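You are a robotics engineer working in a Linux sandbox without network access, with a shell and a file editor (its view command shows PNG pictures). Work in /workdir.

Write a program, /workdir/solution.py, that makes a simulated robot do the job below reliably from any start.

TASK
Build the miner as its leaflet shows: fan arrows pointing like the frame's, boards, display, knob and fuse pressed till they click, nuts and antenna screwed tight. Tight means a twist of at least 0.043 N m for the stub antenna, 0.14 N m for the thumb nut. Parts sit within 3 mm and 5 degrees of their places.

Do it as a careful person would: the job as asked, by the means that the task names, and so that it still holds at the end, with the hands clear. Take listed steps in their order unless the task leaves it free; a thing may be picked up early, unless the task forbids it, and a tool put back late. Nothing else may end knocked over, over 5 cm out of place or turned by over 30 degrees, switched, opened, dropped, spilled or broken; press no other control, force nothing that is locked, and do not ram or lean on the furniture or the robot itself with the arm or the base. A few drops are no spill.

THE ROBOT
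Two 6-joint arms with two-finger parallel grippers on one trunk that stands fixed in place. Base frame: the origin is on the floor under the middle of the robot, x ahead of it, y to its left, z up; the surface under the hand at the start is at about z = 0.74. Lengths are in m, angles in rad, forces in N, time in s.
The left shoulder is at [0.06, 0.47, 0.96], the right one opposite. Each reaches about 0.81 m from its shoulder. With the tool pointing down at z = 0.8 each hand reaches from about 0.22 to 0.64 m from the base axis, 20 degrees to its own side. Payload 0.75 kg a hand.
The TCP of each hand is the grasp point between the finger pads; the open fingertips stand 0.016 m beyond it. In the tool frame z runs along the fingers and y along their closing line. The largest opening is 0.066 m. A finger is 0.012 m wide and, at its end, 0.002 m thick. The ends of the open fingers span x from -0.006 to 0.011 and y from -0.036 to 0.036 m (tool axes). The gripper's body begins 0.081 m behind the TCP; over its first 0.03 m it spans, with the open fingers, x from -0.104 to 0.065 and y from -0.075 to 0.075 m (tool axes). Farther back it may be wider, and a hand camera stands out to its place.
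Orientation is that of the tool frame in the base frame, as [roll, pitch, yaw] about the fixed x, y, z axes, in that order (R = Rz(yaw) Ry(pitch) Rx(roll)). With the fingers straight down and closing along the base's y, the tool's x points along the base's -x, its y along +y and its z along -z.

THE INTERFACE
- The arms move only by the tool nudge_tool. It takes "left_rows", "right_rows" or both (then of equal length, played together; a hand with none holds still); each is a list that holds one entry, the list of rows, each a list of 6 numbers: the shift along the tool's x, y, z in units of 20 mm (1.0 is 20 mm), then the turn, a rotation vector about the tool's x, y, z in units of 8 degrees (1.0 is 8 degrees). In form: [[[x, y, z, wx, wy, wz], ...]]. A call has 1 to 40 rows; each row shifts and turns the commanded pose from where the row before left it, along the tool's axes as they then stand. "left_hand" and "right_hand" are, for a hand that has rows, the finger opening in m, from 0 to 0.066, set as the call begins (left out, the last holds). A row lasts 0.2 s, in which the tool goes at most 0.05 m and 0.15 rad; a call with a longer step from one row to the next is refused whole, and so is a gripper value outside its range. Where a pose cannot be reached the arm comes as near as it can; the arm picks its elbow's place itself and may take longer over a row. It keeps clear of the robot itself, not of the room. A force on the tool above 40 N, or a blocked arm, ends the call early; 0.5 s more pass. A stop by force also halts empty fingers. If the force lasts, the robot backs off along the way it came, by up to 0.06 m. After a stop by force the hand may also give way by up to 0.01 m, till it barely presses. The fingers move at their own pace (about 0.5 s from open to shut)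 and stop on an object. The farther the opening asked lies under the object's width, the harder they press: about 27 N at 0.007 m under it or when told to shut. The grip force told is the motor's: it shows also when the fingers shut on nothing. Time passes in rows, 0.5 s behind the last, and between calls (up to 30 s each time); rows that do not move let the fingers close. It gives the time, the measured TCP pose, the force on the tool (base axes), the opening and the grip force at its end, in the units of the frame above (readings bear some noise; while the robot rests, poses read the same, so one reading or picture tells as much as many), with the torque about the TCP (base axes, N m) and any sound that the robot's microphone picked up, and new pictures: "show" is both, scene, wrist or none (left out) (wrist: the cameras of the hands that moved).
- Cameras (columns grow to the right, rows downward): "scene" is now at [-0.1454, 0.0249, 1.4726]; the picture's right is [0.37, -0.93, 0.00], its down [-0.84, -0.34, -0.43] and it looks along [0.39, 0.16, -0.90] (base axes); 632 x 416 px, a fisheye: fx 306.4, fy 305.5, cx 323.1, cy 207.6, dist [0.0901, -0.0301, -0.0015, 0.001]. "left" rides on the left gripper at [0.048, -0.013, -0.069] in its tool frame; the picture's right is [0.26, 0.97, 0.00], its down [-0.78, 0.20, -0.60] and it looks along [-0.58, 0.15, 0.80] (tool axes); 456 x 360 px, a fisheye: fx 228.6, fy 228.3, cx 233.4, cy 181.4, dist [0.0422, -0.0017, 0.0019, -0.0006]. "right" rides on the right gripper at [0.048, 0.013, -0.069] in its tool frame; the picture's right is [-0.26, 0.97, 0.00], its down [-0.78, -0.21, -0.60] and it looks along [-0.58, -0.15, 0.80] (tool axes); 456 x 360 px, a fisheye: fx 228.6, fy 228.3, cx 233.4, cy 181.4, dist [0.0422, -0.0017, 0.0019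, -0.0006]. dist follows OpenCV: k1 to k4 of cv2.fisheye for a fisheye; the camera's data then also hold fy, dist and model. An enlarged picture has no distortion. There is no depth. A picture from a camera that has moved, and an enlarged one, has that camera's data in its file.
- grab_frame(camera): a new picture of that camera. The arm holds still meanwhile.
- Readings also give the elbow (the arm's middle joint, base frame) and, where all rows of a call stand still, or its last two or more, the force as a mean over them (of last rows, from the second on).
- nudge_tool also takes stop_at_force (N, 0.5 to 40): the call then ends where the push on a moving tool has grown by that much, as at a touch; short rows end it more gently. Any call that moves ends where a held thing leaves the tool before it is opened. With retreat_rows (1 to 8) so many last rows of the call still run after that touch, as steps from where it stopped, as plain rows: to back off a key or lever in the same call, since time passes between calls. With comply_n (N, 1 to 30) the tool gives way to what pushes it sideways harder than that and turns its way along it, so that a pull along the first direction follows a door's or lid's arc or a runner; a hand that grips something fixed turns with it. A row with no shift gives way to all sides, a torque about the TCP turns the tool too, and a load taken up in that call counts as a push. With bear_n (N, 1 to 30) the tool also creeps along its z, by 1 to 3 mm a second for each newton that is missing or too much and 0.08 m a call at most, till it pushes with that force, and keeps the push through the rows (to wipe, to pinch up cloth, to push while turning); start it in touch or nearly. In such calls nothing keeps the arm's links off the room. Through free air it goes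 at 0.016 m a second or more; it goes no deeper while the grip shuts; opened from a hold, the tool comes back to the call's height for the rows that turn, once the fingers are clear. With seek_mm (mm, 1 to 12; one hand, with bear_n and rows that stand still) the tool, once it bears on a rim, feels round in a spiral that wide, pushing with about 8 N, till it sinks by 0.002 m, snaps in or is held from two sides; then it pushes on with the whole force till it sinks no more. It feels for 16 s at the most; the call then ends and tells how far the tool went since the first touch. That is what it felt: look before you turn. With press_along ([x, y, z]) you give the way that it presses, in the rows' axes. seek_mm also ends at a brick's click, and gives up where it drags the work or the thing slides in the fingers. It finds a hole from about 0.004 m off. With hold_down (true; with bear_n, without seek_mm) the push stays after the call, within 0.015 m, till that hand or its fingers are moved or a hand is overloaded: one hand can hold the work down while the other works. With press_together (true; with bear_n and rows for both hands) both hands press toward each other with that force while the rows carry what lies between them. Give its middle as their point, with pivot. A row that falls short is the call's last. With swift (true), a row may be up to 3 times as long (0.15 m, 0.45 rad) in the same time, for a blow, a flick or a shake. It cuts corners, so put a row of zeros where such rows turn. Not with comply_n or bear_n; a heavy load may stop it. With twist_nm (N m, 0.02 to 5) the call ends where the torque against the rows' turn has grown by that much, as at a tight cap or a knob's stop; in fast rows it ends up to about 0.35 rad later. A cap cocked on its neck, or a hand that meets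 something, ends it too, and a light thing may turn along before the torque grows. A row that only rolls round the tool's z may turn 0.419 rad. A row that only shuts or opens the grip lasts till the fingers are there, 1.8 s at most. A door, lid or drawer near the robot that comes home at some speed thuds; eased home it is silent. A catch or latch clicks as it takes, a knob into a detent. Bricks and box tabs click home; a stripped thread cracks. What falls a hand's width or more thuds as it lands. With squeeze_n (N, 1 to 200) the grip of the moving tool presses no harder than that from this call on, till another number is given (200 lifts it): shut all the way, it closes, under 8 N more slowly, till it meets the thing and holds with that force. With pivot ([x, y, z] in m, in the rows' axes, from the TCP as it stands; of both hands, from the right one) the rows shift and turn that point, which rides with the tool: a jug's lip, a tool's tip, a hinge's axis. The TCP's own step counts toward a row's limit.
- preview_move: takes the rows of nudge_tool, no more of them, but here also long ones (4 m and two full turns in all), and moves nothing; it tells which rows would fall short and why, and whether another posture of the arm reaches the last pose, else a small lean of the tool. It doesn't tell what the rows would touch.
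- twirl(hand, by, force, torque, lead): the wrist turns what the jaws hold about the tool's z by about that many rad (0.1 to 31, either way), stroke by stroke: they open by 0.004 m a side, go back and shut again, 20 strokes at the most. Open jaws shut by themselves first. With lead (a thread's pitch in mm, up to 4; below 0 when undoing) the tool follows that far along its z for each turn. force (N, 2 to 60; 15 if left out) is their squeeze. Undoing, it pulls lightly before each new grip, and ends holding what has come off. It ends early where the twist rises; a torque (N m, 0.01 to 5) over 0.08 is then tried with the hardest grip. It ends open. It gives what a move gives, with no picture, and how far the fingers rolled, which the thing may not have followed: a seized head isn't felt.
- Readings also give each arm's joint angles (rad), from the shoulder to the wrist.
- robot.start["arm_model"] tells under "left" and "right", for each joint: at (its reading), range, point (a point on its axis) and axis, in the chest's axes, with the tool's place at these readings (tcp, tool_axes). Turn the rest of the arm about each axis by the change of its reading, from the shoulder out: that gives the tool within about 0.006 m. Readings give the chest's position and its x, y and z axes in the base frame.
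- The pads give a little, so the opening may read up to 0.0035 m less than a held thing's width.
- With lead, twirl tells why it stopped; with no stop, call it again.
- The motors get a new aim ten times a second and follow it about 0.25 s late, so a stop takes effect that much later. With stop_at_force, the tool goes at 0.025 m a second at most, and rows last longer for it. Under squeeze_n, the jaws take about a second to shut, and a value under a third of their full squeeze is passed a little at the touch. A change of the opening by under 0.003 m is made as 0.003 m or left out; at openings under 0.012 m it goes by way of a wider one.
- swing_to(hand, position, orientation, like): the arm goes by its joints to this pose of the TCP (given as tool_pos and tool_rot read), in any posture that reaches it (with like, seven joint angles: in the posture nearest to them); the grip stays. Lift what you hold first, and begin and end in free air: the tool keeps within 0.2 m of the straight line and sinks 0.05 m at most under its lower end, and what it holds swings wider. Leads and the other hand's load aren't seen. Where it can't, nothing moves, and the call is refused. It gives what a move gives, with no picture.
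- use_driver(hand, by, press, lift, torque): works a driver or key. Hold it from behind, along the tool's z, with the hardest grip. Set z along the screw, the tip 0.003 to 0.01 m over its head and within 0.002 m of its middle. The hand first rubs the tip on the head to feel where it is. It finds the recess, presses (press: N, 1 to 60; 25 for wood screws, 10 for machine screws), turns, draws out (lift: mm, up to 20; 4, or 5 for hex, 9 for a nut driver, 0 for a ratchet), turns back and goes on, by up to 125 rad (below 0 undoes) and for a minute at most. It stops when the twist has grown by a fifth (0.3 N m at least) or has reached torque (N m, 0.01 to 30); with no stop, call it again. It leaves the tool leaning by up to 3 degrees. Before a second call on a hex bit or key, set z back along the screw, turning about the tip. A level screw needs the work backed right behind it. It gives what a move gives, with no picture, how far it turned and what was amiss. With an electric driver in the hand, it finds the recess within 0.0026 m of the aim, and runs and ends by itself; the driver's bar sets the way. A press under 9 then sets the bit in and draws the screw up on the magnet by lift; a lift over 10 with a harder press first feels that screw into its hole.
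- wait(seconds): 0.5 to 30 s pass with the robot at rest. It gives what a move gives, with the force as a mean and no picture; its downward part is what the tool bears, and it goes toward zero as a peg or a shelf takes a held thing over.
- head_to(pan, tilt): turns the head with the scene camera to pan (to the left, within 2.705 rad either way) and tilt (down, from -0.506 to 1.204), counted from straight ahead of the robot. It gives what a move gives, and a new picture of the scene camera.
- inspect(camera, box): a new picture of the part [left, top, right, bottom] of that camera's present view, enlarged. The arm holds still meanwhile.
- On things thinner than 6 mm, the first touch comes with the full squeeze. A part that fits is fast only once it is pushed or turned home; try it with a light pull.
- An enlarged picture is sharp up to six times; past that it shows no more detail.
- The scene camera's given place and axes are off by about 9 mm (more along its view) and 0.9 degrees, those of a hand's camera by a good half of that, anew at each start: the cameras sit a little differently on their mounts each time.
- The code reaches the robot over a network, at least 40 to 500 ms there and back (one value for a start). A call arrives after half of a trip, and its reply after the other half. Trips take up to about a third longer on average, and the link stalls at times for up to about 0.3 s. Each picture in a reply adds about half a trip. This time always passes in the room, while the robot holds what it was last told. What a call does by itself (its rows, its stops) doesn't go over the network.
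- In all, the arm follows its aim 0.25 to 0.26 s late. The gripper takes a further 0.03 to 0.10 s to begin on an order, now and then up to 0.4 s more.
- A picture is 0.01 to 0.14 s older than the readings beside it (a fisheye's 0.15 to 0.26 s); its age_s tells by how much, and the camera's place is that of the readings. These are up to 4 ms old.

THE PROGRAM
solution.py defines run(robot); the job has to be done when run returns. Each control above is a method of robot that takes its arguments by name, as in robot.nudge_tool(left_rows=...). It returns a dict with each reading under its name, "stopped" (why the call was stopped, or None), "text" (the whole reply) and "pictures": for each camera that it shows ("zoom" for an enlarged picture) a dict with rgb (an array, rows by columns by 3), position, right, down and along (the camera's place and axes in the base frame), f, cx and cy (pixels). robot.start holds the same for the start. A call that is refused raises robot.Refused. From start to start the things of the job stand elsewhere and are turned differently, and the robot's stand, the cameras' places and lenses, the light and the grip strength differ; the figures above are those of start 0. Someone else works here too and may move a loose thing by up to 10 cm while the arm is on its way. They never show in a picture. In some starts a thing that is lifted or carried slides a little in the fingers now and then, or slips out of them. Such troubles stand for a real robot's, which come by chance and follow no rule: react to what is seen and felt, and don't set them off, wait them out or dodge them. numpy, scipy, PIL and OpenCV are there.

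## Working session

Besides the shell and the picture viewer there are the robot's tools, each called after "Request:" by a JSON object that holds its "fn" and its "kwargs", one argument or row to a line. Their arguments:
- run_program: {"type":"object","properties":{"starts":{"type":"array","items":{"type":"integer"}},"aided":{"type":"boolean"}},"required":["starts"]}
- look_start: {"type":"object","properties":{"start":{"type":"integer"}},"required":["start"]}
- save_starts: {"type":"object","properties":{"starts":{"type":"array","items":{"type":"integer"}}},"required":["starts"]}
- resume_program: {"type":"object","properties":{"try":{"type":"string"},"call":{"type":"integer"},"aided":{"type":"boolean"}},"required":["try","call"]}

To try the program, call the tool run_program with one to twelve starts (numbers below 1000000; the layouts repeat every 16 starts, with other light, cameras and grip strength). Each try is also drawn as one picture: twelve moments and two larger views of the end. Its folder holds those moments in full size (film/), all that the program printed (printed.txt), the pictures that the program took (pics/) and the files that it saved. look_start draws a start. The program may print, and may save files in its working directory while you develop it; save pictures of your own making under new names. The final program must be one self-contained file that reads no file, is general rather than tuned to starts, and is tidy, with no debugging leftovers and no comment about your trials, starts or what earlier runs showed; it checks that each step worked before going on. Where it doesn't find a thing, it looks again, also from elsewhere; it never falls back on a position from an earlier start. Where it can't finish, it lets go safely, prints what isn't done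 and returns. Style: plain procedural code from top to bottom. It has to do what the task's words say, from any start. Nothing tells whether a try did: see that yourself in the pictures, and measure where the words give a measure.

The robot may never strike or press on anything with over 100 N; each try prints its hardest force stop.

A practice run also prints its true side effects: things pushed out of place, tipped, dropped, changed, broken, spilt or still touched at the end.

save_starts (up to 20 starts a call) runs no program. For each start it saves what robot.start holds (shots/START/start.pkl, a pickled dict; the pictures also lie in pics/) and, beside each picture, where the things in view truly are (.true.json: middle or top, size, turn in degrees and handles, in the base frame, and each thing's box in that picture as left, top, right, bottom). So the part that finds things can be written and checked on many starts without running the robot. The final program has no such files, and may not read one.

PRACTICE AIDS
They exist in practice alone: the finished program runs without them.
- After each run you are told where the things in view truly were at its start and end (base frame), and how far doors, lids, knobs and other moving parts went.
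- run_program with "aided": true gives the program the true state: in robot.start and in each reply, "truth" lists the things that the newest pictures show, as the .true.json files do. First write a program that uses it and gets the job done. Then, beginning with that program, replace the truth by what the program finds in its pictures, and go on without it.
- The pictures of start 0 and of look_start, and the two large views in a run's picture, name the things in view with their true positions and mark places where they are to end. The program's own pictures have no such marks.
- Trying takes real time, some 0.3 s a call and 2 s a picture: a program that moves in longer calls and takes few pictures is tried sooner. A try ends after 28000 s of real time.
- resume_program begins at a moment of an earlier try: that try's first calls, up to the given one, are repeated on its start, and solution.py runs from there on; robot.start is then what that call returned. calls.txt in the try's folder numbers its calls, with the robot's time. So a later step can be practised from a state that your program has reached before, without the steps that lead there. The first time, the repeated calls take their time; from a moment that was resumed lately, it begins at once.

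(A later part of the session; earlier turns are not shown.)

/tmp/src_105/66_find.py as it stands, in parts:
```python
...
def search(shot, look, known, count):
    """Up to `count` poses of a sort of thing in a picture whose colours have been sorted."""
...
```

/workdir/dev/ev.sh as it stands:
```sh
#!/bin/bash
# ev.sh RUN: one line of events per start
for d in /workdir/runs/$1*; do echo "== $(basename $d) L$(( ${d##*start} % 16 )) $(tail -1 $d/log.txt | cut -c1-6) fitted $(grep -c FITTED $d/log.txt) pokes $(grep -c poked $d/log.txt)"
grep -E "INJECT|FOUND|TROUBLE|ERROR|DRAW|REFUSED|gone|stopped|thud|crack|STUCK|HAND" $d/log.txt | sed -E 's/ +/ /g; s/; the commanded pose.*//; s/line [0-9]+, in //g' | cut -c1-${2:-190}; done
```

Request:
{"fn": "run_program", "kwargs": {
  "starts": [17,18,20,23,26,27,31,25],
  "aided": true
}}

```text
start 17: the program ran to its end; ended at 766 s after 334 calls; force stops 0; side effects: none; picture: runs/106_start17/film.png
truly, at the start (base frame, m): miner frame middle [0.464, -0.045, 0.786], turned -47.0 degrees; case fan middle [0.278, 0.193, 0.77], turned 158.0 degrees; case fan middle [0.326, 0.386, 0.77], turned 111.0 degrees; fan guard middle [0.443, 0.18, 0.78], turned -101.0 degrees; fan guard middle [0.471, 0.175, 0.78], turned -101.0 degrees; copper bus bar middle [0.456, -0.37, 0.744], turned 20.0 degrees; copper bus bar middle [0.29, -0.539, 0.744], turned 178.0 degrees; side panel middle [0.498, 0.17, 0.784], turned -101.0 degrees; side panel middle [0.526, 0.165, 0.784], turned -101.0 degrees; top deck middle [0.274, -0.244, 0.76], turned -59.0 degrees; hash board middle [0.239, 0.076, 0.78], turned -117.0 degrees; hash board middle [0.271, 0.06, 0.78], turned -117.0 degrees; hash board middle [0.303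, 0.044, 0.78], turned -117.0 degrees; thumb nut middle [0.527, -0.167, 0.746], turned 77.0 degrees; thumb nut middle [0.462, -0.469, 0.746], turned -149.0 degrees; control board middle [0.601, -0.346, 0.748], turned -150.0 degrees
truly, at the end (base frame, m): miner frame middle [0.404, -0.018, 0.786], turned 75.0 degrees; case fan middle [0.278, 0.193, 0.77], turned 158.0 degrees; case fan middle [0.326, 0.386, 0.77], turned 111.0 degrees; fan guard middle [0.423, 0.06, 0.789], turned -15.0 degrees; fan guard middle [0.383, -0.096, 0.789], turned 166.0 degrees; copper bus bar middle [0.456, -0.37, 0.744], turned 20.0 degrees; copper bus bar middle [0.29, -0.539, 0.744], turned 178.0 degrees; side panel middle [0.488, 0.18, 0.774], turned -101.0 degrees; side panel middle [0.366, -0.008, 0.785], turned -105.0 degrees; top deck middle [0.274, -0.244, 0.76], turned -59.0 degrees; hash board middle [0.239, 0.076, 0.78], turned -117.0 degrees; hash board middle [0.271, 0.06, 0.78], turned -117.0 degrees; hash board middle [0.303, 0.044, 0.78], turned -117.0 degrees; thumb nut middle [0.462, -0.469, 0.746], turned -149.0 degrees; control board middle [0.601, -0.346, 0.748], turned -150.0 degrees; display module middle [0.684, -0.41, 0.744], turned -44.0 degrees
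['fan guard', 'side panel'] {'fan guard': 2, 'side panel': 1} [2, 1]

start 18: the program ran to its end; ended at 811 s after 330 calls; force stops 0; side effects: none; picture: runs/106_start18/film.png
truly, at the start (base frame, m): miner frame middle [0.406, -0.043, 0.786], turned -93.0 degrees; case fan middle [0.476, 0.355, 0.77], turned -148.0 degrees; case fan middle [0.592, 0.243, 0.77], turned 85.0 degrees; fan guard middle [0.377, 0.181, 0.78], turned -77.0 degrees; fan guard middle [0.404, 0.187, 0.78], turned -77.0 degrees; copper bus bar middle [0.293, -0.101, 0.744], turned 2.0 degrees; copper bus bar middle [0.305, -0.517, 0.744], turned -58.0 degrees; side panel middle [0.432, 0.193, 0.784], turned -77.0 degrees; side panel middle [0.459, 0.199, 0.784], turned -77.0 degrees; top deck middle [0.536, -0.345, 0.761], turned 19.0 degrees; hash board middle [0.223, 0.143, 0.78], turned -77.0 degrees; hash board middle [0.258, 0.151, 0.78], turned -77.0 degrees; hash board middle [0.293, 0.159, 0.78], turned -77.0 degrees; thumb nut middle [0.387, -0.235, 0.746], turned 87.0 degrees; thumb nut middle [0.494, 0.003, 0.746], turned -164.0 degrees; control board middle [0.362, -0.253, 0.757], turned -178.0 degrees
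truly, at the end (base frame, m): miner frame middle [0.294, 0.018, 0.786], turned 15.0 degrees; case fan middle [0.476, 0.355, 0.77], turned -148.0 degrees; case fan middle [0.592, 0.243, 0.77], turned 85.0 degrees; fan guard middle [0.371, 0.039, 0.789], turned 105.0 degrees; fan guard middle [0.216, -0.003, 0.789], turned 105.0 degrees; copper bus bar middle [0.293, -0.101, 0.744], turned 2.0 degrees; copper bus bar middle [0.305, -0.517, 0.744], turned -58.0 degrees; side panel middle [0.283, 0.056, 0.785], turned 15.0 degrees; side panel middle [0.422, 0.192, 0.764], turned -87.0 degrees; top deck middle [0.536, -0.345, 0.761], turned 19.0 degrees; hash board middle [0.223, 0.143, 0.78], turned -77.0 degrees; hash board middle [0.258, 0.151, 0.78], turned -77.0 degrees; hash board middle [0.293, 0.159, 0.78], turned -77.0 degrees; thumb nut middle [0.387, -0.235, 0.746], turned 87.0 degrees; thumb nut middle [0.494, 0.003, 0.746], turned -164.0 degrees; control board middle [0.362, -0.253, 0.757], turned -178.0 degrees
['fan guard', 'side panel'] {'fan guard': 2, 'side panel': 2} [2, 1]

start 20: the program ran to its end; ended at 723 s after 301 calls; force stops 0; side effects: none; picture: runs/106_start20/film.png
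truly, at the start (base frame, m): miner frame middle [0.545, 0.097, 0.786], turned -88.0 degrees; case fan middle [0.404, 0.469, 0.77], turned -7.0 degrees; case fan middle [0.563, 0.462, 0.77], turned -144.0 degrees; fan guard middle [0.504, 0.294, 0.78], turned -101.0 degrees; fan guard middle [0.532, 0.289, 0.78], turned -101.0 degrees; copper bus bar middle [0.447, 0.128, 0.744], turned 145.0 degrees; copper bus bar middle [0.37, -0.043, 0.744], turned 14.0 degrees; side panel middle [0.559, 0.283, 0.784], turned -101.0 degrees; side panel middle [0.587, 0.278, 0.784], turned -101.0 degrees; top deck middle [0.536, -0.123, 0.766], turned 44.0 degrees; hash board middle [0.296, 0.268, 0.78], turned -112.0 degrees; hash board middle [0.329, 0.254, 0.78], turned -112.0 degrees; hash board middle [0.363, 0.241, 0.78], turned -112.0 degrees; thumb nut middle [0.627, -0.337, 0.746], turned 89.0 degrees; thumb nut middle [0.309, 0.109, 0.746], turned 22.0 degrees; control board middle [0.458, -0.272, 0.751], turned 72.0 degrees
truly, at the end (base frame, m): miner frame middle [0.274, 0.065, 0.786], turned 91.0 degrees; case fan middle [0.404, 0.469, 0.77], turned -7.0 degrees; case fan middle [0.563, 0.462, 0.77], turned -144.0 degrees; fan guard middle [0.274, -0.015, 0.789], turned -179.0 degrees; fan guard middle [0.273, 0.146, 0.789], turned -179.0 degrees; copper bus bar middle [0.447, 0.128, 0.744], turned 145.0 degrees; copper bus bar middle [0.37, -0.043, 0.744], turned 14.0 degrees; side panel middle [0.501, 0.291, 0.764], turned -102.0 degrees; side panel middle [0.234, 0.065, 0.785], turned 91.0 degrees; top deck middle [0.536, -0.123, 0.766], turned 44.0 degrees; hash board middle [0.296, 0.268, 0.78], turned -112.0 degrees; hash board middle [0.329, 0.254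, 0.78], turned -112.0 degrees; hash board middle [0.363, 0.241, 0.78], turned -112.0 degrees; thumb nut middle [0.627, -0.337, 0.746], turned 89.0 degrees; thumb nut middle [0.396, 0.063, 0.746], turned -132.0 degrees; control board middle [0.458, -0.272, 0.751], turned 72.0 degrees
['fan guard', 'side panel'] {'fan guard': 1, 'side panel': 1} [2, 1]

start 23: the program ran to its end; ended at 770 s after 305 calls; force stops 0; side effects: none; picture: runs/106_start23/film.png
truly, at the start (base frame, m): miner frame middle [0.509, 0.061, 0.786], turned -78.0 degrees; case fan middle [0.316, 0.42, 0.77], turned -42.0 degrees; case fan middle [0.406, 0.507, 0.77], turned 30.0 degrees; fan guard middle [0.446, 0.312, 0.78], turned -104.0 degrees; fan guard middle [0.473, 0.305, 0.78], turned -104.0 degrees; copper bus bar middle [0.414, 0.018, 0.744], turned 1.0 degrees; copper bus bar middle [0.403, -0.427, 0.744], turned -75.0 degrees; side panel middle [0.5, 0.298, 0.784], turned -104.0 degrees; side panel middle [0.527, 0.291, 0.784], turned -104.0 degrees; top deck middle [0.483, -0.195, 0.766], turned -98.0 degrees; hash board middle [0.253, 0.207, 0.78], turned -87.0 degrees; hash board middle [0.289, 0.209, 0.78], turned -87.0 degrees; hash board middle [0.325, 0.211, 0.78], turned -87.0 degrees; thumb nut middle [0.353, 0.115, 0.746], turned 177.0 degrees; control board middle [0.368, 0.043, 0.748], turned 101.0 degrees; display module middle [0.562, -0.336, 0.744], turned 92.0 degrees
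truly, at the end (base frame, m): miner frame middle [0.277, -0.001, 0.786], turned 75.0 degrees; case fan middle [0.316, 0.42, 0.77], turned -42.0 degrees; case fan middle [0.406, 0.507, 0.77], turned 30.0 degrees; fan guard middle [0.298, 0.077, 0.789], turned 165.0 degrees; fan guard middle [0.256, -0.079, 0.789], turned -15.0 degrees; copper bus bar middle [0.414, 0.018, 0.744], turned 1.0 degrees; copper bus bar middle [0.403, -0.427, 0.744], turned -75.0 degrees; side panel middle [0.238, 0.009, 0.785], turned 75.0 degrees; side panel middle [0.483, 0.111, 0.741], turned -108.0 degrees; top deck middle [0.483, -0.195, 0.766], turned -98.0 degrees; hash board middle [0.253, 0.207, 0.78], turned -87.0 degrees; hash board middle [0.289, 0.209, 0.78], turned -87.0 degrees; hash board middle [0.325, 0.211, 0.78], turned -87.0 degrees; thumb nut middle [0.353, 0.115, 0.746], turned 177.0 degrees; control board middle [0.272, -0.181, 0.748], turned 179.0 degrees; speed knob middle [0.574, -0.134, 0.747], turned 172.0 degrees
['fan guard', 'side panel'] {'fan guard': 1, 'side panel': 2} [2, 1]

start 26: the program ran to its end; ended at 747 s after 316 calls; force stops 0; side effects: none; picture: runs/106_start26/film.png
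truly, at the start (base frame, m): miner frame middle [0.418, 0.038, 0.786], turned -157.0 degrees; case fan middle [0.413, 0.396, 0.77], turned 73.0 degrees; case fan middle [0.517, 0.47, 0.77], turned -53.0 degrees; fan guard middle [0.444, 0.266, 0.78], turned -95.0 degrees; fan guard middle [0.472, 0.264, 0.78], turned -95.0 degrees; copper bus bar middle [0.532, -0.063, 0.744], turned 97.0 degrees; copper bus bar middle [0.265, -0.38, 0.744], turned 164.0 degrees; side panel middle [0.5, 0.261, 0.784], turned -95.0 degrees; side panel middle [0.528, 0.259, 0.784], turned -95.0 degrees; top deck middle [0.425, -0.276, 0.761], turned -100.0 degrees; hash board middle [0.293, 0.265, 0.78], turned -97.0 degrees; hash board middle [0.329, 0.26, 0.78], turned -97.0 degrees; hash board middle [0.365, 0.256, 0.78], turned -97.0 degrees; thumb nut middle [0.547, 0.113, 0.746], turned 85.0 degrees; thumb nut middle [0.418, -0.101, 0.746], turned 98.0 degrees; control board middle [0.3, -0.476, 0.748], turned 93.0 degrees
truly, at the end (base frame, m): miner frame middle [0.281, 0.042, 0.786], turned 91.0 degrees; case fan middle [0.413, 0.396, 0.77], turned 73.0 degrees; case fan middle [0.517, 0.47, 0.77], turned -53.0 degrees; fan guard middle [0.28, 0.123, 0.789], turned -180.0 degrees; fan guard middle [0.282, -0.039, 0.789], turned 1.0 degrees; copper bus bar middle [0.532, -0.063, 0.744], turned 97.0 degrees; copper bus bar middle [0.265, -0.38, 0.744], turned 164.0 degrees; side panel middle [0.509, 0.227, 0.76], turned -120.0 degrees; side panel middle [0.241, 0.041, 0.785], turned 91.0 degrees; top deck middle [0.425, -0.276, 0.761], turned -100.0 degrees; hash board middle [0.293, 0.265, 0.78], turned -97.0 degrees; hash board middle [0.329, 0.26, 0.78], turned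 -97.0 degrees; hash board middle [0.365, 0.256, 0.78], turned -97.0 degrees; thumb nut middle [0.547, 0.113, 0.746], turned 85.0 degrees; thumb nut middle [0.418, -0.101, 0.746], turned 98.0 degrees; control board middle [0.3, -0.476, 0.748], turned 93.0 degrees
['fan guard', 'side panel'] {'fan guard': 2, 'side panel': 1} [2, 1]

start 27: the program ran to its end; ended at 916 s after 337 calls; force stops 0; side effects: none; picture: runs/106_start27/film.png
truly, at the start (base frame, m): miner frame middle [0.415, -0.05, 0.786], turned -90.0 degrees; case fan middle [0.381, 0.318, 0.77], turned 86.0 degrees; case fan middle [0.668, 0.258, 0.77], turned 77.0 degrees; fan guard middle [0.453, 0.163, 0.78], turned -114.0 degrees; fan guard middle [0.478, 0.152, 0.78], turned -114.0 degrees; copper bus bar middle [0.41, -0.292, 0.744], turned 93.0 degrees; copper bus bar middle [0.276, -0.155, 0.744], turned 26.0 degrees; side panel middle [0.504, 0.14, 0.784], turned -114.0 degrees; side panel middle [0.529, 0.129, 0.784], turned -114.0 degrees; top deck middle [0.525, -0.048, 0.754], turned -90.0 degrees; hash board middle [0.233, 0.142, 0.78], turned -77.0 degrees; hash board middle [0.268, 0.15, 0.78], turned -77.0 degrees; hash board middle [0.303, 0.158, 0.78], turned -77.0 degrees; thumb nut middle [0.553, -0.165, 0.746], turned -52.0 degrees; thumb nut middle [0.296, -0.077, 0.746], turned 12.0 degrees; control board middle [0.516, -0.34, 0.758], turned -144.0 degrees
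truly, at the end (base frame, m): miner frame middle [0.301, -0.021, 0.786], turned -15.0 degrees; case fan middle [0.381, 0.318, 0.77], turned 86.0 degrees; case fan middle [0.668, 0.258, 0.77], turned 77.0 degrees; fan guard middle [0.379, -0.042, 0.789], turned 75.0 degrees; fan guard middle [0.223, 0.001, 0.789], turned 75.0 degrees; copper bus bar middle [0.41, -0.292, 0.744], turned 93.0 degrees; copper bus bar middle [0.276, -0.155, 0.744], turned 26.0 degrees; side panel middle [0.469, 0.139, 0.764], turned -113.0 degrees; side panel middle [0.312, 0.018, 0.785], turned -15.0 degrees; top deck middle [0.525, -0.048, 0.754], turned -90.0 degrees; hash board middle [0.233, 0.142, 0.78], turned -77.0 degrees; hash board middle [0.268, 0.15, 0.78], turned -77.0 degrees; hash board middle [0.303, 0.158, 0.78], turned -77.0 degrees; thumb nut middle [0.353, -0.209, 0.746], turned 15.0 degrees; control board middle [0.516, -0.34, 0.758], turned -144.0 degrees; display module middle [0.419, -0.24, 0.744], turned 100.0 degrees
['fan guard', 'side panel'] {'fan guard': 1, 'side panel': 1} [2, 1]

start 31: the program ran to its end; ended at 959 s after 351 calls; force stops 0; side effects: none; picture: runs/106_start31/film.png
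truly, at the start (base frame, m): miner frame middle [0.332, -0.088, 0.786], turned -114.0 degrees; case fan middle [0.513, 0.281, 0.77], turned -132.0 degrees; case fan middle [0.301, 0.298, 0.77], turned -121.0 degrees; fan guard middle [0.45, 0.119, 0.78], turned -71.0 degrees; fan guard middle [0.476, 0.128, 0.78], turned -71.0 degrees; copper bus bar middle [0.615, -0.4, 0.744], turned -139.0 degrees; copper bus bar middle [0.447, -0.451, 0.744], turned 161.0 degrees; side panel middle [0.502, 0.137, 0.784], turned -71.0 degrees; side panel middle [0.529, 0.146, 0.784], turned -71.0 degrees; top deck middle [0.489, -0.261, 0.766], turned -88.0 degrees; hash board middle [0.288, 0.133, 0.78], turned -66.0 degrees; hash board middle [0.321, 0.148, 0.78], turned -66.0 degrees; hash board middle [0.354, 0.162, 0.78], turned -66.0 degrees; thumb nut middle [0.476, -0.119, 0.746], turned 174.0 degrees; thumb nut middle [0.413, -0.56, 0.746], turned 54.0 degrees; control board middle [0.473, -0.563, 0.748], turned 81.0 degrees
truly, at the end (base frame, m): miner frame middle [0.3, -0.022, 0.786], turned 0.0 degrees; case fan middle [0.513, 0.281, 0.77], turned -132.0 degrees; case fan middle [0.301, 0.298, 0.77], turned -121.0 degrees; fan guard middle [0.219, -0.022, 0.789], turned 90.0 degrees; fan guard middle [0.38, -0.022, 0.789], turned 90.0 degrees; copper bus bar middle [0.615, -0.4, 0.744], turned -139.0 degrees; copper bus bar middle [0.447, -0.451, 0.744], turned 161.0 degrees; side panel middle [0.3, 0.017, 0.785], turned 0.0 degrees; side panel middle [0.3, -0.062, 0.785], turned 0.0 degrees; top deck middle [0.489, -0.261, 0.766], turned -88.0 degrees; hash board middle [0.288, 0.133, 0.78], turned -66.0 degrees; hash board middle [0.321, 0.148, 0.78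], turned -66.0 degrees; hash board middle [0.354, 0.162, 0.78], turned -66.0 degrees; thumb nut middle [0.476, -0.119, 0.746], turned 174.0 degrees; thumb nut middle [0.413, -0.56, 0.746], turned 54.0 degrees; control board middle [0.473, -0.563, 0.748], turned 81.0 degrees
['fan guard', 'side panel'] {'fan guard': 2, 'side panel': 2} [2, 2]

start 25: the program ran to its end; ended at 665 s after 240 calls; force stops 0; side effects: none; picture: runs/106_start25/film.png
truly, at the start (base frame, m): miner frame middle [0.426, 0.095, 0.786], turned 21.0 degrees; case fan middle [0.573, 0.47, 0.77], turned 173.0 degrees; case fan middle [0.443, 0.467, 0.77], turned 115.0 degrees; fan guard middle [0.415, 0.343, 0.78], turned -99.0 degrees; fan guard middle [0.443, 0.339, 0.78], turned -99.0 degrees; copper bus bar middle [0.377, -0.199, 0.744], turned -160.0 degrees; side panel middle [0.47, 0.335, 0.784], turned -99.0 degrees; side panel middle [0.498, 0.331, 0.784], turned -99.0 degrees; top deck middle [0.409, -0.065, 0.764], turned 17.0 degrees; hash board middle [0.253, 0.303, 0.78], turned -58.0 degrees; hash board middle [0.283, 0.322, 0.78], turned -58.0 degrees; hash board middle [0.314, 0.342, 0.78], turned -58.0 degrees; thumb nut middle [0.409, -0.388, 0.746], turned -98.0 degrees; thumb nut middle [0.662, -0.222, 0.746], turned -156.0 degrees; control board middle [0.609, -0.245, 0.748], turned 29.0 degrees; display module middle [0.533, -0.409, 0.744], turned -78.0 degrees
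truly, at the end (base frame, m): miner frame middle [0.324, 0.042, 0.786], turned 16.0 degrees; case fan middle [0.573, 0.47, 0.77], turned 173.0 degrees; case fan middle [0.443, 0.467, 0.77], turned 115.0 degrees; fan guard middle [0.425, 0.349, 0.784], turned -63.0 degrees; fan guard middle [0.442, 0.339, 0.78], turned -98.0 degrees; copper bus bar middle [0.377, -0.199, 0.744], turned -160.0 degrees; side panel middle [0.313, 0.08, 0.785], turned 16.0 degrees; side panel middle [0.538, 0.28, 0.743], turned -93.0 degrees; top deck middle [0.409, -0.065, 0.764], turned 17.0 degrees; hash board middle [0.253, 0.303, 0.78], turned -58.0 degrees; hash board middle [0.283, 0.322, 0.78], turned -58.0 degrees; hash board middle [0.314, 0.342, 0.78], turned -58.0 degrees; thumb nut middle [0.409, -0.388, 0.746], turned -98.0 degrees; control board middle [0.609, -0.245, 0.748], turned 29.0 degrees; display module middle [0.533, -0.409, 0.744], turned -78.0 degrees; speed knob middle [0.423, -0.271, 0.747], turned -22.0 degrees
['fan guard', 'side panel'] {'fan guard': 1, 'side panel': 2} [0, 1]
```

```bash
cd /workdir; dev/ev.sh 106 130 | grep -v "call \|HAND at\|has slipped"; grep -E "pinches" runs/106*/log.txt | cut -c1-140
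```

```text
== 106_start17 L1 [ 817] fitted 3 pokes 3
[ 397] INJECT fan guard [0.472, 0.168, 0.826] from [0.47 0.17 0.75]
[ 589] FOUND fan guard [445. 174. 765.] up [ 0.01 1. -0.01] snapped False False 1.02
[ 656] INJECT side panel [0.487, 0.168, 0.793] from [0.49 0.17 0.75]
[ 738] FOUND side panel [560. 171. 796.] up [-0.39 0.79 -0.47] snapped False False 0.24
[ 750] TROUBLE the side panel is not where it was
[ 793] FOUND side panel [543. 164. 770.] up [0.16 0.97 0.17] snapped False False 0.22
== 106_start18 L2 [ 777] fitted 3 pokes 3
[ 380] INJECT fan guard [0.398, 0.173, 0.823] from [0.41 0.19 0.75]
[ 561] FOUND fan guard [406. 174. 772.] up [0. 0.73 0.69] snapped False False 0.56
[ 672] INJECT side panel [0.451, 0.201, 0.81] from [0.46 0.2 0.75]
[ 732] FOUND side panel [427. 189. 765.] up [0.16 0.97 0.21] snapped False False 0.33
[ 733] TROUBLE no hand can take the side panel to its place
[ 777] FOUND side panel [427. 190. 766.] up [0.18 0.97 0.16] snapped False False 0.4
[ 777] TROUBLE no hand can take the side panel to its place
[ 777] STUCK side panel
== 106_start20 L4 [ 712] fitted 3 pokes 3
[ 383] INJECT fan guard [0.505, 0.288, 0.814] from [0.51 0.29 0.74]
[ 562] FOUND fan guard [510. 290. 780.] up [0. 0. 1.] snapped False True 0.47
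[ 635] INJECT side panel [0.548, 0.276, 0.816] from [0.56 0.28 0.75]
[ 674] FOUND side panel [511. 286. 764.] up [ 0.01 1. -0. ] snapped False False 0.31
== 106_start23 L7 [ 755] fitted 3 pokes 3
[ 370] INJECT fan guard [0.44, 0.307, 0.82] from [0.44 0.32 0.75]
[ 532] FOUND fan guard [442. 318. 782.] up [-0.04 0.01 1. ] snapped False False 0.22
[ 645] INJECT side panel [0.435, 0.107, 0.822] from [0.52 0.3 0.74]
[ 695] FOUND side panel [546. 95. 759.] up [ 0. 0.87 -0.49] snapped False False 0.24
[ 699] TROUBLE no hand can take the side panel to its place
[ 755] FOUND side panel [550. 93. 747.] up [ 0. 0.99 -0.17] snapped False False 0.27
[ 755] TROUBLE no hand can take the side panel to its place
[ 755] STUCK side panel
== 106_start25 L9 [ 784] fitted 1 pokes 1
[ 351] INJECT fan guard [0.414, 0.339, 0.795] from [0.41 0.34 0.75]
[ 474] FOUND fan guard [425. 348. 786.] up [-0.73 0.48 0.49] snapped False False 0.49
[ 499] TROUBLE the fan guard is not where it was
[ 624] FOUND fan guard [425. 349. 785.] up [-0.72 0.48 0.5 ] snapped False False 0.57
[ 637] TROUBLE the fan guard is not where it was
[ 637] STUCK fan guard
[ 679] INJECT side panel [0.494, 0.314, 0.823] from [0.5 0.33 0.75]
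[ 739] FOUND side panel [537. 278. 743.] up [-0.01 1. -0.02] snapped False False 0.29
[ 740] TROUBLE no hand can take the side panel to its place
[ 783] FOUND side panel [537. 277. 743.] up [-0. 1. -0.02] snapped False False 0.24
[ 784] TROUBLE no hand can take the side panel to its place
[ 784] STUCK side panel
== 106_start26 L10 [ 801] fitted 3 pokes 3
[ 365] INJECT fan guard [0.463, 0.266, 0.803] from [0.47 0.26 0.75]
[ 523] FOUND fan guard [465. 265. 780.] up [0. 0. 1.] snapped False True 0.34
[ 574] INJECT side panel [0.478, 0.244, 0.822] from [0.49 0.26 0.75]
[ 622] FOUND side panel [550. 235. 806.] up [-0.23 0.83 -0.51] snapped False False 0.3
[ 632] TROUBLE the side panel is not where it was
[ 770] FOUND side panel [555. 239. 795.] up [-0.1 0.82 -0.56] snapped False False 0.22
== 106_start27 L11 [ 735] fitted 3 pokes 3
[ 370] INJECT fan guard [0.438, 0.153, 0.819] from [0.45 0.16 0.75]
[ 519] FOUND fan guard [539. 246. 741.] up [0. 1. 0.] snapped True False 2.36
[ 645] INJECT side panel [0.498, 0.138, 0.799] from [0.5 0.14 0.75]
[ 694] FOUND side panel [469. 136. 764.] up [ 0. 1. -0.01] snapped False False 0.32
== 106_start31 L15 [ 785] fitted 4 pokes 4
[ 384] INJECT fan guard [0.382, -0.02, 0.851] from [0.47 0.13 0.75]
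[ 403] gone thumb nut 0.29590149992665027
[ 577] FOUND fan guard [ 502. -122. 752.] up [-0.19 0.98 0.09] snapped False False 1.89
[ 691] INJECT side panel [0.518, 0.151, 0.801] from [0.52 0.15 0.75]
[ 747] FOUND side panel [521. 147. 790.] up [ 0.17 -0.01 0.99] snapped False False 0.33
runs/106_start17/log.txt:[ 594]   pinches fan guard Counter({np.float64(65.0): 20})
runs/106_start17/log.txt:[ 741]   pinches side panel Counter({np.float64(3.2): 18})
runs/106_start17/log.txt:[ 793]   pinches side panel Counter()
runs/106_start18/log.txt:[ 571]   pinches fan guard Counter({np.float64(65.0): 12})
runs/106_start18/log.txt:[ 732]   pinches side panel Counter()
runs/106_start18/log.txt:[ 777]   pinches side panel Counter()
runs/106_start20/log.txt:[ 674]   pinches side panel Counter()
runs/106_start23/log.txt:[ 536]   pinches fan guard Counter({np.float64(2.5): 54, np.float64(65.0): 17})
runs/106_start23/log.txt:[ 698]   pinches side panel Counter()
runs/106_start23/log.txt:[ 755]   pinches side panel Counter()
runs/106_start25/log.txt:[ 488]   pinches fan guard Counter({np.float64(2.5): 26, np.float64(65.0): 5})
runs/106_start25/log.txt:[ 628]   pinches fan guard Counter({np.float64(2.5): 26, np.float64(65.0): 6})
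runs/106_start25/log.txt:[ 739]   pinches side panel Counter()
runs/106_start25/log.txt:[ 784]   pinches side panel Counter()
runs/106_start26/log.txt:[ 624]   pinches side panel Counter({np.float64(3.2): 1})
runs/106_start26/log.txt:[ 772]   pinches side panel Counter()
runs/106_start27/log.txt:[ 525]   pinches fan guard Counter({np.float64(65.0): 8})
runs/106_start27/log.txt:[ 695]   pinches side panel Counter()
runs/106_start31/log.txt:[ 580]   pinches fan guard Counter({np.float64(65.0): 26})
runs/106_start31/log.txt:[ 751]   pinches side panel Counter({np.float64(3.2): 75})
```

```bash
cd /workdir; python3 - <<'E'
import glob,cv2,numpy as np
ims=[]
for d in sorted(glob.glob('runs/106_start*')):
    f=sorted(glob.glob(d+'/o*_fallen.jpg'))[-1]
    im=cv2.resize(cv2.imread(f),(760,380)); cv2.putText(im,f[5:],(3,14),0,0.5,(0,255,255),1); ims.append(im)
cv2.imwrite('dev/m.jpg',np.vstack([np.hstack(ims[i:i+2]) for i in range(0,8,2)]))
E
```

```text
(no output)
```

View /workdir/dev/m.jpg

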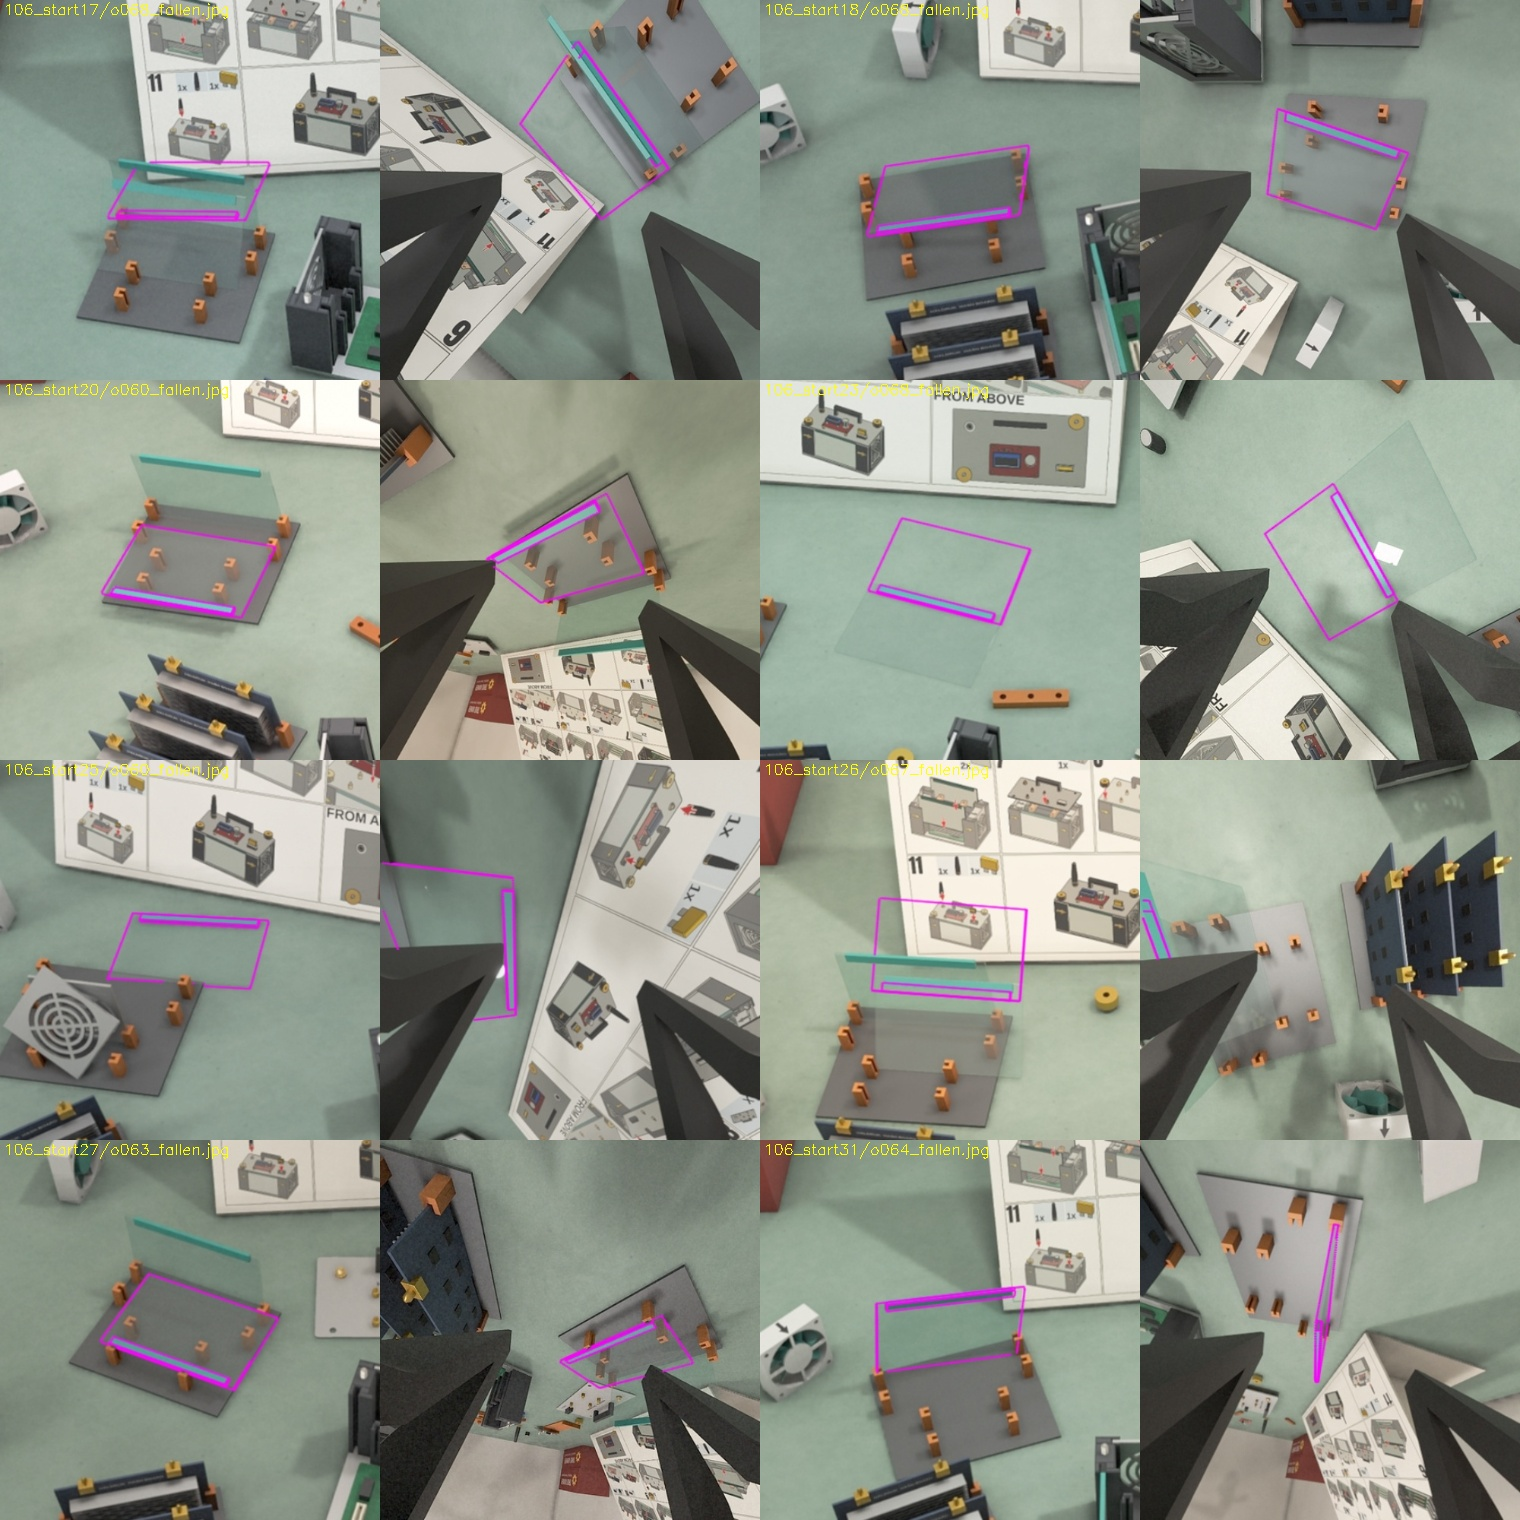

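```bash
cd /workdir; cp -r src /tmp/src_106; python3 - <<'E'
import glob,re,os
out=[]
for d in sorted(glob.glob('runs/106_start*')):
    log=open(d+'/log.txt').read().split('\n')
    i=[n for n,l in enumerate(log) if 'INJECT side panel' in l][0]
    cps=[re.search(r'checkpoint (\S+)',l).group(1) for l in log[i:] if 'checkpoint' in l and 'trouble' in l]
    t0=os.path.getmtime(f'{d}/cp_{cps[0]}.pkl')
    fs=[f for f in sorted(glob.glob(d+'/[pf]???.pkl'),key=lambda f:f[-7:])]
    print(d,cps,[f[-8:-4] for f in fs])
E
cat src/50_kin.py; grep -n "def hand_model" -B3 -A28 src/*.py | cut -d- -f3- ; grep -n "def rack_model" -A10 src/30_models.py; grep -n "GLASS\b" src/*.py | head -3; cat src/65_plan.py
```

```text
runs/106_start17 ['0264_trouble', '0283_trouble'] ['p001', 'p026', 'p046', 'p049', 'f050', 'p062', 'f063', 'f064', 'p067', 'f068']
runs/106_start18 ['0303_trouble', '0316_trouble', '0328_trouble'] ['p001', 'p026', 'p048', 'f049', 'p065', 'f066', 'p067', 'f068']
runs/106_start20 ['0251_trouble'] ['p001', 'p026', 'p045', 'f046', 'p059', 'f060']
runs/106_start23 ['0278_trouble', '0291_trouble', '0303_trouble'] ['p001', 'p026', 'p045', 'f046', 'p065', 'f066', 'p067', 'f068']
runs/106_start25 ['0213_trouble', '0226_trouble', '0238_trouble'] ['p001', 'p026', 'p042', 'f043', 'p046', 'f047', 'p057', 'f058', 'p059', 'f060']
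runs/106_start26 ['0228_trouble', '0247_trouble'] ['p001', 'p026', 'p048', 'f049', 'p057', 'f058', 'f059', 'p062', 'f063', 'f064', 'f065', 'f066', 'f067']
runs/106_start27 ['0283_trouble'] ['p001', 'p026', 'p045', 'f046', 'p062', 'f063']
runs/106_start31 ['0300_trouble'] ['p001', 'p026', 'p047', 'f048', 'p063', 'f064']

# ---------------------------------------------------------------- the arms' geometry

SHOULDER = np.array([0.06, 0.47, 0.96])
UPPER_ARM = np.array([0.05955, 0.0, 0.3])
FOREARM, HAND = 0.3, 0.2
LOWEST_JOINTS = np.array([-1.9, -1.0, 0.42, -1.6, 0.25, -2.98])
HIGHEST_JOINTS = np.array([1.9, 1.19, 2.7, 1.6, 2.14, 2.98])
SAG = np.array([2.4, 1.7]) * DEG
PLAY = np.array([0.2, 0.7, 0.27, 0.2, 0.15, 0.25]) * DEG
LEAST_STROKE = np.array([0.45, 0.8, 0.6, 0.5, 0.5, 0.5]) * DEG
STROKE = 2.7
STIFFNESS = np.array([80, 215, 230, 60, 85, 20])
MOST_BIAS = np.r_[4 * MM, 4 * MM, 9 * MM, [1.5 * DEG] * 3]
FINGERTIPS = at(4, 0, 14.8)


def shoulder(side):
    return SHOULDER * (1, side, 1)


def linkage(side, q):
    """Elbow, wrist and tool pose for joint angles; `side` is 1 on the left and -1 on the right."""
    q = np.moveaxis(q, -1, 0)
    upper = rz(-side * q[0]) @ ry(q[1])
    fore = upper @ ry(q[2] - np.pi / 2)
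    elbow = shoulder(side) + upper @ UPPER_ARM
    wrist = elbow + FOREARM * fore[..., 0]
    R = fore @ rx(-side * q[3]) @ ry(q[4]) @ rx(-side * q[5]) @ ry(np.pi / 2)
    return elbow, wrist, pose(wrist + HAND * R[..., 2], R)


def tool_at(side, q):
    return linkage(side, q)[2]


def joints_for(side, T):
    """The joint angles for tool poses; the arm is stretched out toward those that lie too far."""
    d = T[..., :3, 3] - HAND * T[..., :3, 2] - shoulder(side)
    upper, crook = norm(UPPER_ARM), np.arctan2(UPPER_ARM[0], UPPER_ARM[2])
    span = np.clip(norm(d), 0.05, upper + FOREARM - 1e-6)
    q0 = -side * np.arctan2(d[..., 1], d[..., 0])
    q1 = (np.arctan2(norm(d[..., :2]), d[..., 2]) - crook
          - np.arccos((upper ** 2 + span ** 2 - FOREARM ** 2) / (2 * upper * span)))
    q2 = np.pi + crook - np.arccos((upper ** 2 + FOREARM ** 2 - span ** 2) / (2 * upper * FOREARM))
    M = flipped(rz(-side * q0) @ ry(q1 + q2 - np.pi / 2)) @ T[..., :3, :3] @ ry(-np.pi / 2)
    return np.stack([q0, q1, q2, -side * np.arctan2(M[..., 1, 0], -M[..., 2, 0]), np.arccos(np.clip(M[..., 0, 0], -1, 1)),
                     -side * np.arctan2(M[..., 0, 1], M[..., 0, 2])], axis=-1)


def true_tool(arm, q):
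    """Where the tool really is when the joints read q."""
    return arm.base @ tool_at(arm.side, q + arm.offsets)


def posture(arm, T):
    """What the joints have to read for the tool to really be at T."""
    return joints_for(arm.side, inv(arm.base) @ T) - arm.offsets


def leeway(arm, q):
    """How far a posture is from the nearest limit, in radians; below zero it is out of reach."""
    both = np.minimum(q, q + arm.offsets), np.maximum(q, q + arm.offsets)
    return np.minimum(both[0] - LOWEST_JOINTS, HIGHEST_JOINTS - both[1]).min(-1)


def sag(side, q):
    """How far shoulder and elbow hang below their command."""
    elbow, wrist, T = linkage(side, q)
    load, hang = (wrist + T[..., :3, 3]) / 2, np.zeros(np.shape(q))
    hang[..., 1] = SAG[0] * norm((load - shoulder(side))[..., :2])
    hang[..., 2] = SAG[1] * norm((load - elbow)[..., :2])
    return hang


def pointing_down(yaw, lean=0.0):
    """The tool's axes with its x toward `yaw` and its fingers leaning toward its x."""
    return rz(yaw) @ rx(np.pi) @ ry(lean)



@lru_cache(None)
src/30_models.py:30:def hand_model(side, opening):
    return model(finger_solids(opening) + [
        box(FINGER, -22, 22, -75, 75, -112, -81), box(FINGER, -32, 32, -32, 32, -225, -112),
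        box(FINGER, -108, -22, -28, 28, -165, -100), box(FINGER, 50, 66, -side * 26, side * 2, -112, -72)])


def frame_model():
    solids = [box(SILVER, -85, 85, -45, 45, 3.2, 6.2), prism(GREEN, rounded(46, 34, 2), 6.2, 7.55)]
    for y in (-22, 0, 22):
        solids += socket(CREAM, -14, y, 7.55, 15, (22.1, 3.8), (19.45, 1.1), 0.75)
        solids.append(box(BLACK, 14, 30, y - 4, y + 4, 7.55, 15))
    for a in BOTH:
        solids.append(box(BLACK, a * 53.1, a * 85, -30.5, 30.5, 6.2, 14))
        solids += arrow(YELLOW, a * 69, 0, 14, 16.3, 1.65, 8.25, 4.2)
        for y in (-22, 0, 22):
            solids.append(box(BLACK, a * 52.1, a * 56, y - 4, y + 4, 6.2, 53.9, 1.1))
            solids += [box(BLACK, a * 47.6, a * 53.1, y + b * 1.15, y + b * 4.35, 6.2, 53.9, 1.1) for b in BOTH]
        for b in BOTH:
            for x0, x1, y0, y1 in ((82.25, 85, 27.1, 45), (78.1, 83.3, 33, 45), (77, 79.15, 27.1, 45), (60.4, 78.1, 30.5, 45),
                                   (55, 61.5, 30.5, 37.6), (53.1, 56.1, 27.1, 37.6), (53.1, 61.5, 41.4, 45)):
                solids.append(box(BLACK, a * x0, a * x1, b * y0, b * y1, 6.2, 84, 0.85))
            solids += arrow(YELLOW, a * 69, 57.9, b * 45, 22.4, 2.3, 11.3, 5.8, "xzy")
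        solids.append(lathe(SILVER, a * 70, a * 38, [(84, 2.5), (90.8, 2.5), (92.45, 1.55)]))
    return model(solids)


FRAME = frame_model()


125:def rack_model(length, width, height, slots):
126-    """A plate with two slotted posts for each (place, half length, half thickness) of `slots`."""
127-    solids = [box(PLATE, -length, length, -width, width, 0, 4)]
128-    for y, reach, half in slots:
129-        for a in BOTH:
130-            solids.append(box(ORANGE, a * reach, a * (reach + 3.1), y - half - 3, y + half + 3, 4, height))
131-            solids += [box(ORANGE, a * (reach - 4.2), a * reach, y + b * half, y + b * (half + 3), 4, height) for b in BOTH]
132-    return model(solids)
133-
134-
135-PANEL_RACK = rack_model(68, 58, 24, [(-42, 33.4, 1.6), (-14, 33.4, 1.6), (14, 60.9, 1.8), (42, 60.9, 1.8)])
src/30_models.py:7:GREEN, TEAL, GLASS, BLUE, NAVY = (45, 115, 60), (45, 150, 130), (110, 175, 155), (25, 65, 150), (42, 48, 60)
src/30_models.py:72:PANEL = model([box(GLASS, -60, 60, -1.5, 1.5, 0, 76.9, clear=True), box(TEAL, -52, 52, -1.6, 1.6, 70, 77)])

# ---------------------------------------------------------------- keeping clear

STAND = model([box(DARK, -300, 185, -700, 700, 700, 835)]
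              + [box(DARK, -100, x, s * 470 - y, s * 470 + y, 800, z)
                 for s in BOTH for x, y, z in ((185, 65, 915), (155, 112, 915))])
LINK = model([box(DARK, -30, 330, -32, 32, -32, 32)])
FAR = 50 * MM


@lru_cache(None)
def hand_dots(side, opening):
    """Points on a hand, and the extra room that each of them needs."""
    solids = hand_model(side, opening).solids
    tips, rest = dotted(model(solids[:12]), 5), dotted(model(solids[12:]), 18)
    return np.vstack([tips, rest]), np.r_[np.clip(-0.08 * tips[:, 2], 0, 4 * MM), np.full(len(rest), 7 * MM)]


def distances(points, obstacles):
    """How far each point is from the nearest obstacle, up to FAR."""
    flat = points.reshape(-1, 3)
    nearest = np.full(len(flat), FAR)
    for m, T in obstacles:
        corners = apply(T, m.outline)
        i = np.flatnonzero(((flat > corners.min(0) - FAR) & (flat < corners.max(0) + FAR)).all(1))
        local = apply(inv(T), flat[i])
        for centre, half in zip(m.centres, m.halves) if len(i) else ():
            d = np.abs(local - centre) - half
            nearest[i] = np.minimum(nearest[i], norm(np.maximum(d, 0)) + np.minimum(d.max(1), 0))
    return nearest.reshape(points.shape[:-1])


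def arm_bodies(arm, q):
    elbow, wrist, _ = linkage(arm.side, q)
    d, T = wrist - elbow, true_tool(arm, q)
    bodies = [(hand_model(arm.side, round(arm.opening)), T),
              (LINK, pose(elbow, rz(np.arctan2(d[1], d[0])) @ ry(-np.arcsin(d[2] / FOREARM))))]
    return bodies + ([(arm.held.model, T @ arm.grip)] if arm.held else [])


def known_things(job, skip=()):
    return [(t.model, t.T) for t in job.things if t.state != "held" and not any(t is s for s in skip)]


def obstacles(job, skip=()):
    return [(STAND, pose())] + job.scenery + known_things(job, skip)


def hand_room(arm, T, opening, things):
    """The room that is left round the hand at each of the tool poses T."""
    dots, extra = hand_dots(arm.side, round(opening))
    points = carried(T, dots)
    return (np.minimum(distances(points, things), points[..., 2] - TABLE) - extra).min(-1)


def room_between(arm, q, opening, bodies):
    """The room, scaled to compare with other rooms, that an arm in each of the postures q leaves to the other arm's bodies."""
    elbow, wrist, _ = linkage(arm.side, q)
    dots, extra = hand_dots(arm.side, round(opening))
    hand = (distances(carried(true_tool(arm, q), dots[::3]), bodies) - extra[::3]).min(-1)
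    return np.minimum(3 * (hand - 25 * MM), 10 * (distances(np.linspace(elbow, wrist, 7, axis=-2), bodies).min(-1) - 37 * MM))


def rooms(job, arm, q, opening=None, busy=()):
    """The room round the hand, the forearm and the load (rows) in each of the postures q; the other arm may also go to `busy`."""
    T, things, second = true_tool(arm, q), obstacles(job), other(job, arm)
    neighbour = [body for p in (second.q, *busy) for body in arm_bodies(second, p)]
    elbow, wrist, _ = linkage(arm.side, q)
    opening = arm.opening if opening is None else opening
    room = [hand_room(arm, T, opening, things), room_between(arm, q, opening, neighbour),
            10 * (distances(np.linspace(elbow, wrist, 7, axis=-2), things).min(-1) - 37 * MM)]
    if arm.held:
        points = carried(T @ arm.grip, arm.held.kind.dots)
        room += [np.minimum(distances(points, things), points[..., 2] - TABLE).min(-1), distances(points, neighbour).min(-1)]
    return np.array(room)


def arm_room(job, arm, q, opening=None, busy=()):
    return rooms(job, arm, q, opening, busy).min(0)


def route(arm, goal, rise, lift, pace):
    """Postures from the arm's present one to `goal`, in an arc that raises the tool by `rise` and the shoulder by `lift`."""
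    t = np.linspace(0, 1, 200)[:, None]
    across = np.clip((t - 0.15) / 0.7, 0, 1) if rise or lift else t
    path = arm.goal + (3 - 2 * across) * across ** 2 * (goal - arm.goal)
    arc = np.sin(np.minimum(4 * np.minimum(t, 1 - t), 1) * np.pi / 2)
    higher = path + wrap(posture(arm, shifted(true_tool(arm, path), rise * MM * arc * UP)) - path)
    path = np.clip(higher, np.minimum(path, LOWEST_JOINTS + 0.06), np.maximum(path, HIGHEST_JOINTS - 0.06))
    path[:, 1:2] -= lift * arc
    T = tool_at(arm.side, path)
    steps = gap(T[:-1], T[1:])
    rows = np.r_[0, np.cumsum(np.maximum(norm(steps[:, :3]) / 0.025, norm(steps[:, 3:]) / 0.08) / pace + 1e-9)]
    marks = eased(int(rows[-1]) + 2) * rows[-1]
    return np.array([np.interp(marks, rows, joint) for joint in path.T]).T


def passes(job, arm, goal, pace=1.4, narrowly=True, **options):
    """Goes to a posture if there is a way there through free air. Tells whether there was."""
    if np.abs(goal - arm.goal).max() < 1e-3 and not options:
        return True
    opening = max(arm.opening, options.get("opening", 0))
    ends, tried = np.array([arm.goal, goal]), []
    at_ends = rooms(job, arm, ends, opening)[..., None] - 2 * MM
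    for rise, lift in ((0, 0), (35, 0), (0, 0.12), (70, 0), (40, 0.15), (110, 0), (0, 0.3), (80, 0.2), (40, 0.4), (120, 0.35)):
        path = route(arm, goal, rise, lift, pace)
        steps = np.r_[path, (path[1:] + path[:-1]) / 2]
        away = norm(tool_at(arm.side, steps)[:, :3, 3] - tool_at(arm.side, ends)[:, None, :3, 3])
        room = rooms(job, arm, steps, opening)
        wanted = np.minimum(20 * MM, (at_ends + np.maximum(away - 40 * MM, 0) / 4).min(1))
        if (room >= wanted).all():
            break
        tried.append(((room - np.minimum(wanted - 2 * MM, 8 * MM)).min(), path))
    else:
        spare, path = max(tried, key=lambda t: t[0])
        if spare < 0 or not narrowly:
            return False
    follow(job, arm, path, **options)
    return True


def travel(job, arm, goal, **options):
    """Goes to a posture, after parking the other arm if the way is not wide open."""
    if not passes(job, arm, goal, narrowly=False, **options):
        passes(job, other(job, arm), PARKED)
        if not passes(job, arm, goal, **options):
            raise Trouble("there is no free way for the %s arm" % arm.name)


def make_way(job, arm, postures):
    """Parks the other arm if it stands near any of these postures."""
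    second = other(job, arm)
    room = room_between(arm, np.array(postures), 66, arm_bodies(second, second.q)).min()
    if room < 20 * MM and not passes(job, second, PARKED):
        raise Trouble("the %s arm cannot make way" % second.name)


PARKED = np.array([-0.4, -0.41, 1.86, 0.0, 1.7, -0.4])


# ---------------------------------------------------------------- places to look from

def viewpoints(arm, target, ranges):
    """Free postures in which the hand's camera sees `target` past the fingers, and the camera's places."""
    yaw, lean, aside, away = (a.ravel() for a in np.meshgrid(
        np.arange(0, 360, 20) * DEG, np.arange(-45, 31, 15) * DEG, np.array([-20, 0, 20]) * DEG, ranges))
    R = pointing_down(yaw, lean) @ rx(aside)
    camera = moved(arm.eye.mount, arm.eye.error)[:3, 3]
    T = pose(target - (R @ (camera + away[:, None] * unit(np.array([-0.3, 0.08 * arm.side, 0.95])))[..., None])[..., 0], R)
    q = posture(arm, T)
    good = (leeway(arm, q) > 0.03) & (T[:, 0, 3] > 0.22) & (T[:, 2, 3] > TABLE + 0.04)
    return q[good], carried(T[good], camera[None])[:, 0]


def watch(job, arm, points, busy, slope=30, ranges=(0.17, 0.22, 0.28, 0.36)):
    """Brings a hand's camera to where it looks down on some points, while the other arm works in the postures `busy`."""
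    target, second = points.mean(0), other(job, arm)
    postures, places = viewpoints(arm, target, ranges)
    d, behind = unit(places - target), unit((eye_pose(job.head)[:3, 3] - target) * (1, 1, 0))
    cost = (((np.arcsin(d[:, 2]) - slope * DEG) / (15 * DEG)) ** 2 + 1.5 * (d @ behind) ** 2 + 10 * norm(places - target)
            + 0.3 * norm(postures - arm.goal))
    order = np.argsort(cost)[:250]
    sight = unit(places[order, None] - points)[:, :, None] * np.geomspace(8 * MM, 0.16, 12)[:, None] + points[:, None]
    blocked = (distances(sight, obstacles(job) + arm_bodies(second, busy[0])) < 0).any(-1).mean(-1)
    order = order[np.argsort(cost[order] + 4 * blocked)]
    for k in range(0, len(order), 25):
        for i in order[k:k + 25][arm_room(job, arm, postures[order[k:k + 25]], busy=busy) > 22 * MM][:2]:
            log('  watch', d[i], norm(places[i] - target), cost[i])  #D
            if passes(job, arm, postures[i], calm=True):
                return
    passes(job, arm, PARKED)


def park(job):
    for arm in sorted(job.arms, key=lambda a: -tool(a)[2, 3]):
        travel(job, arm, PARKED, **({} if arm.held else {"opening": 66}))
```

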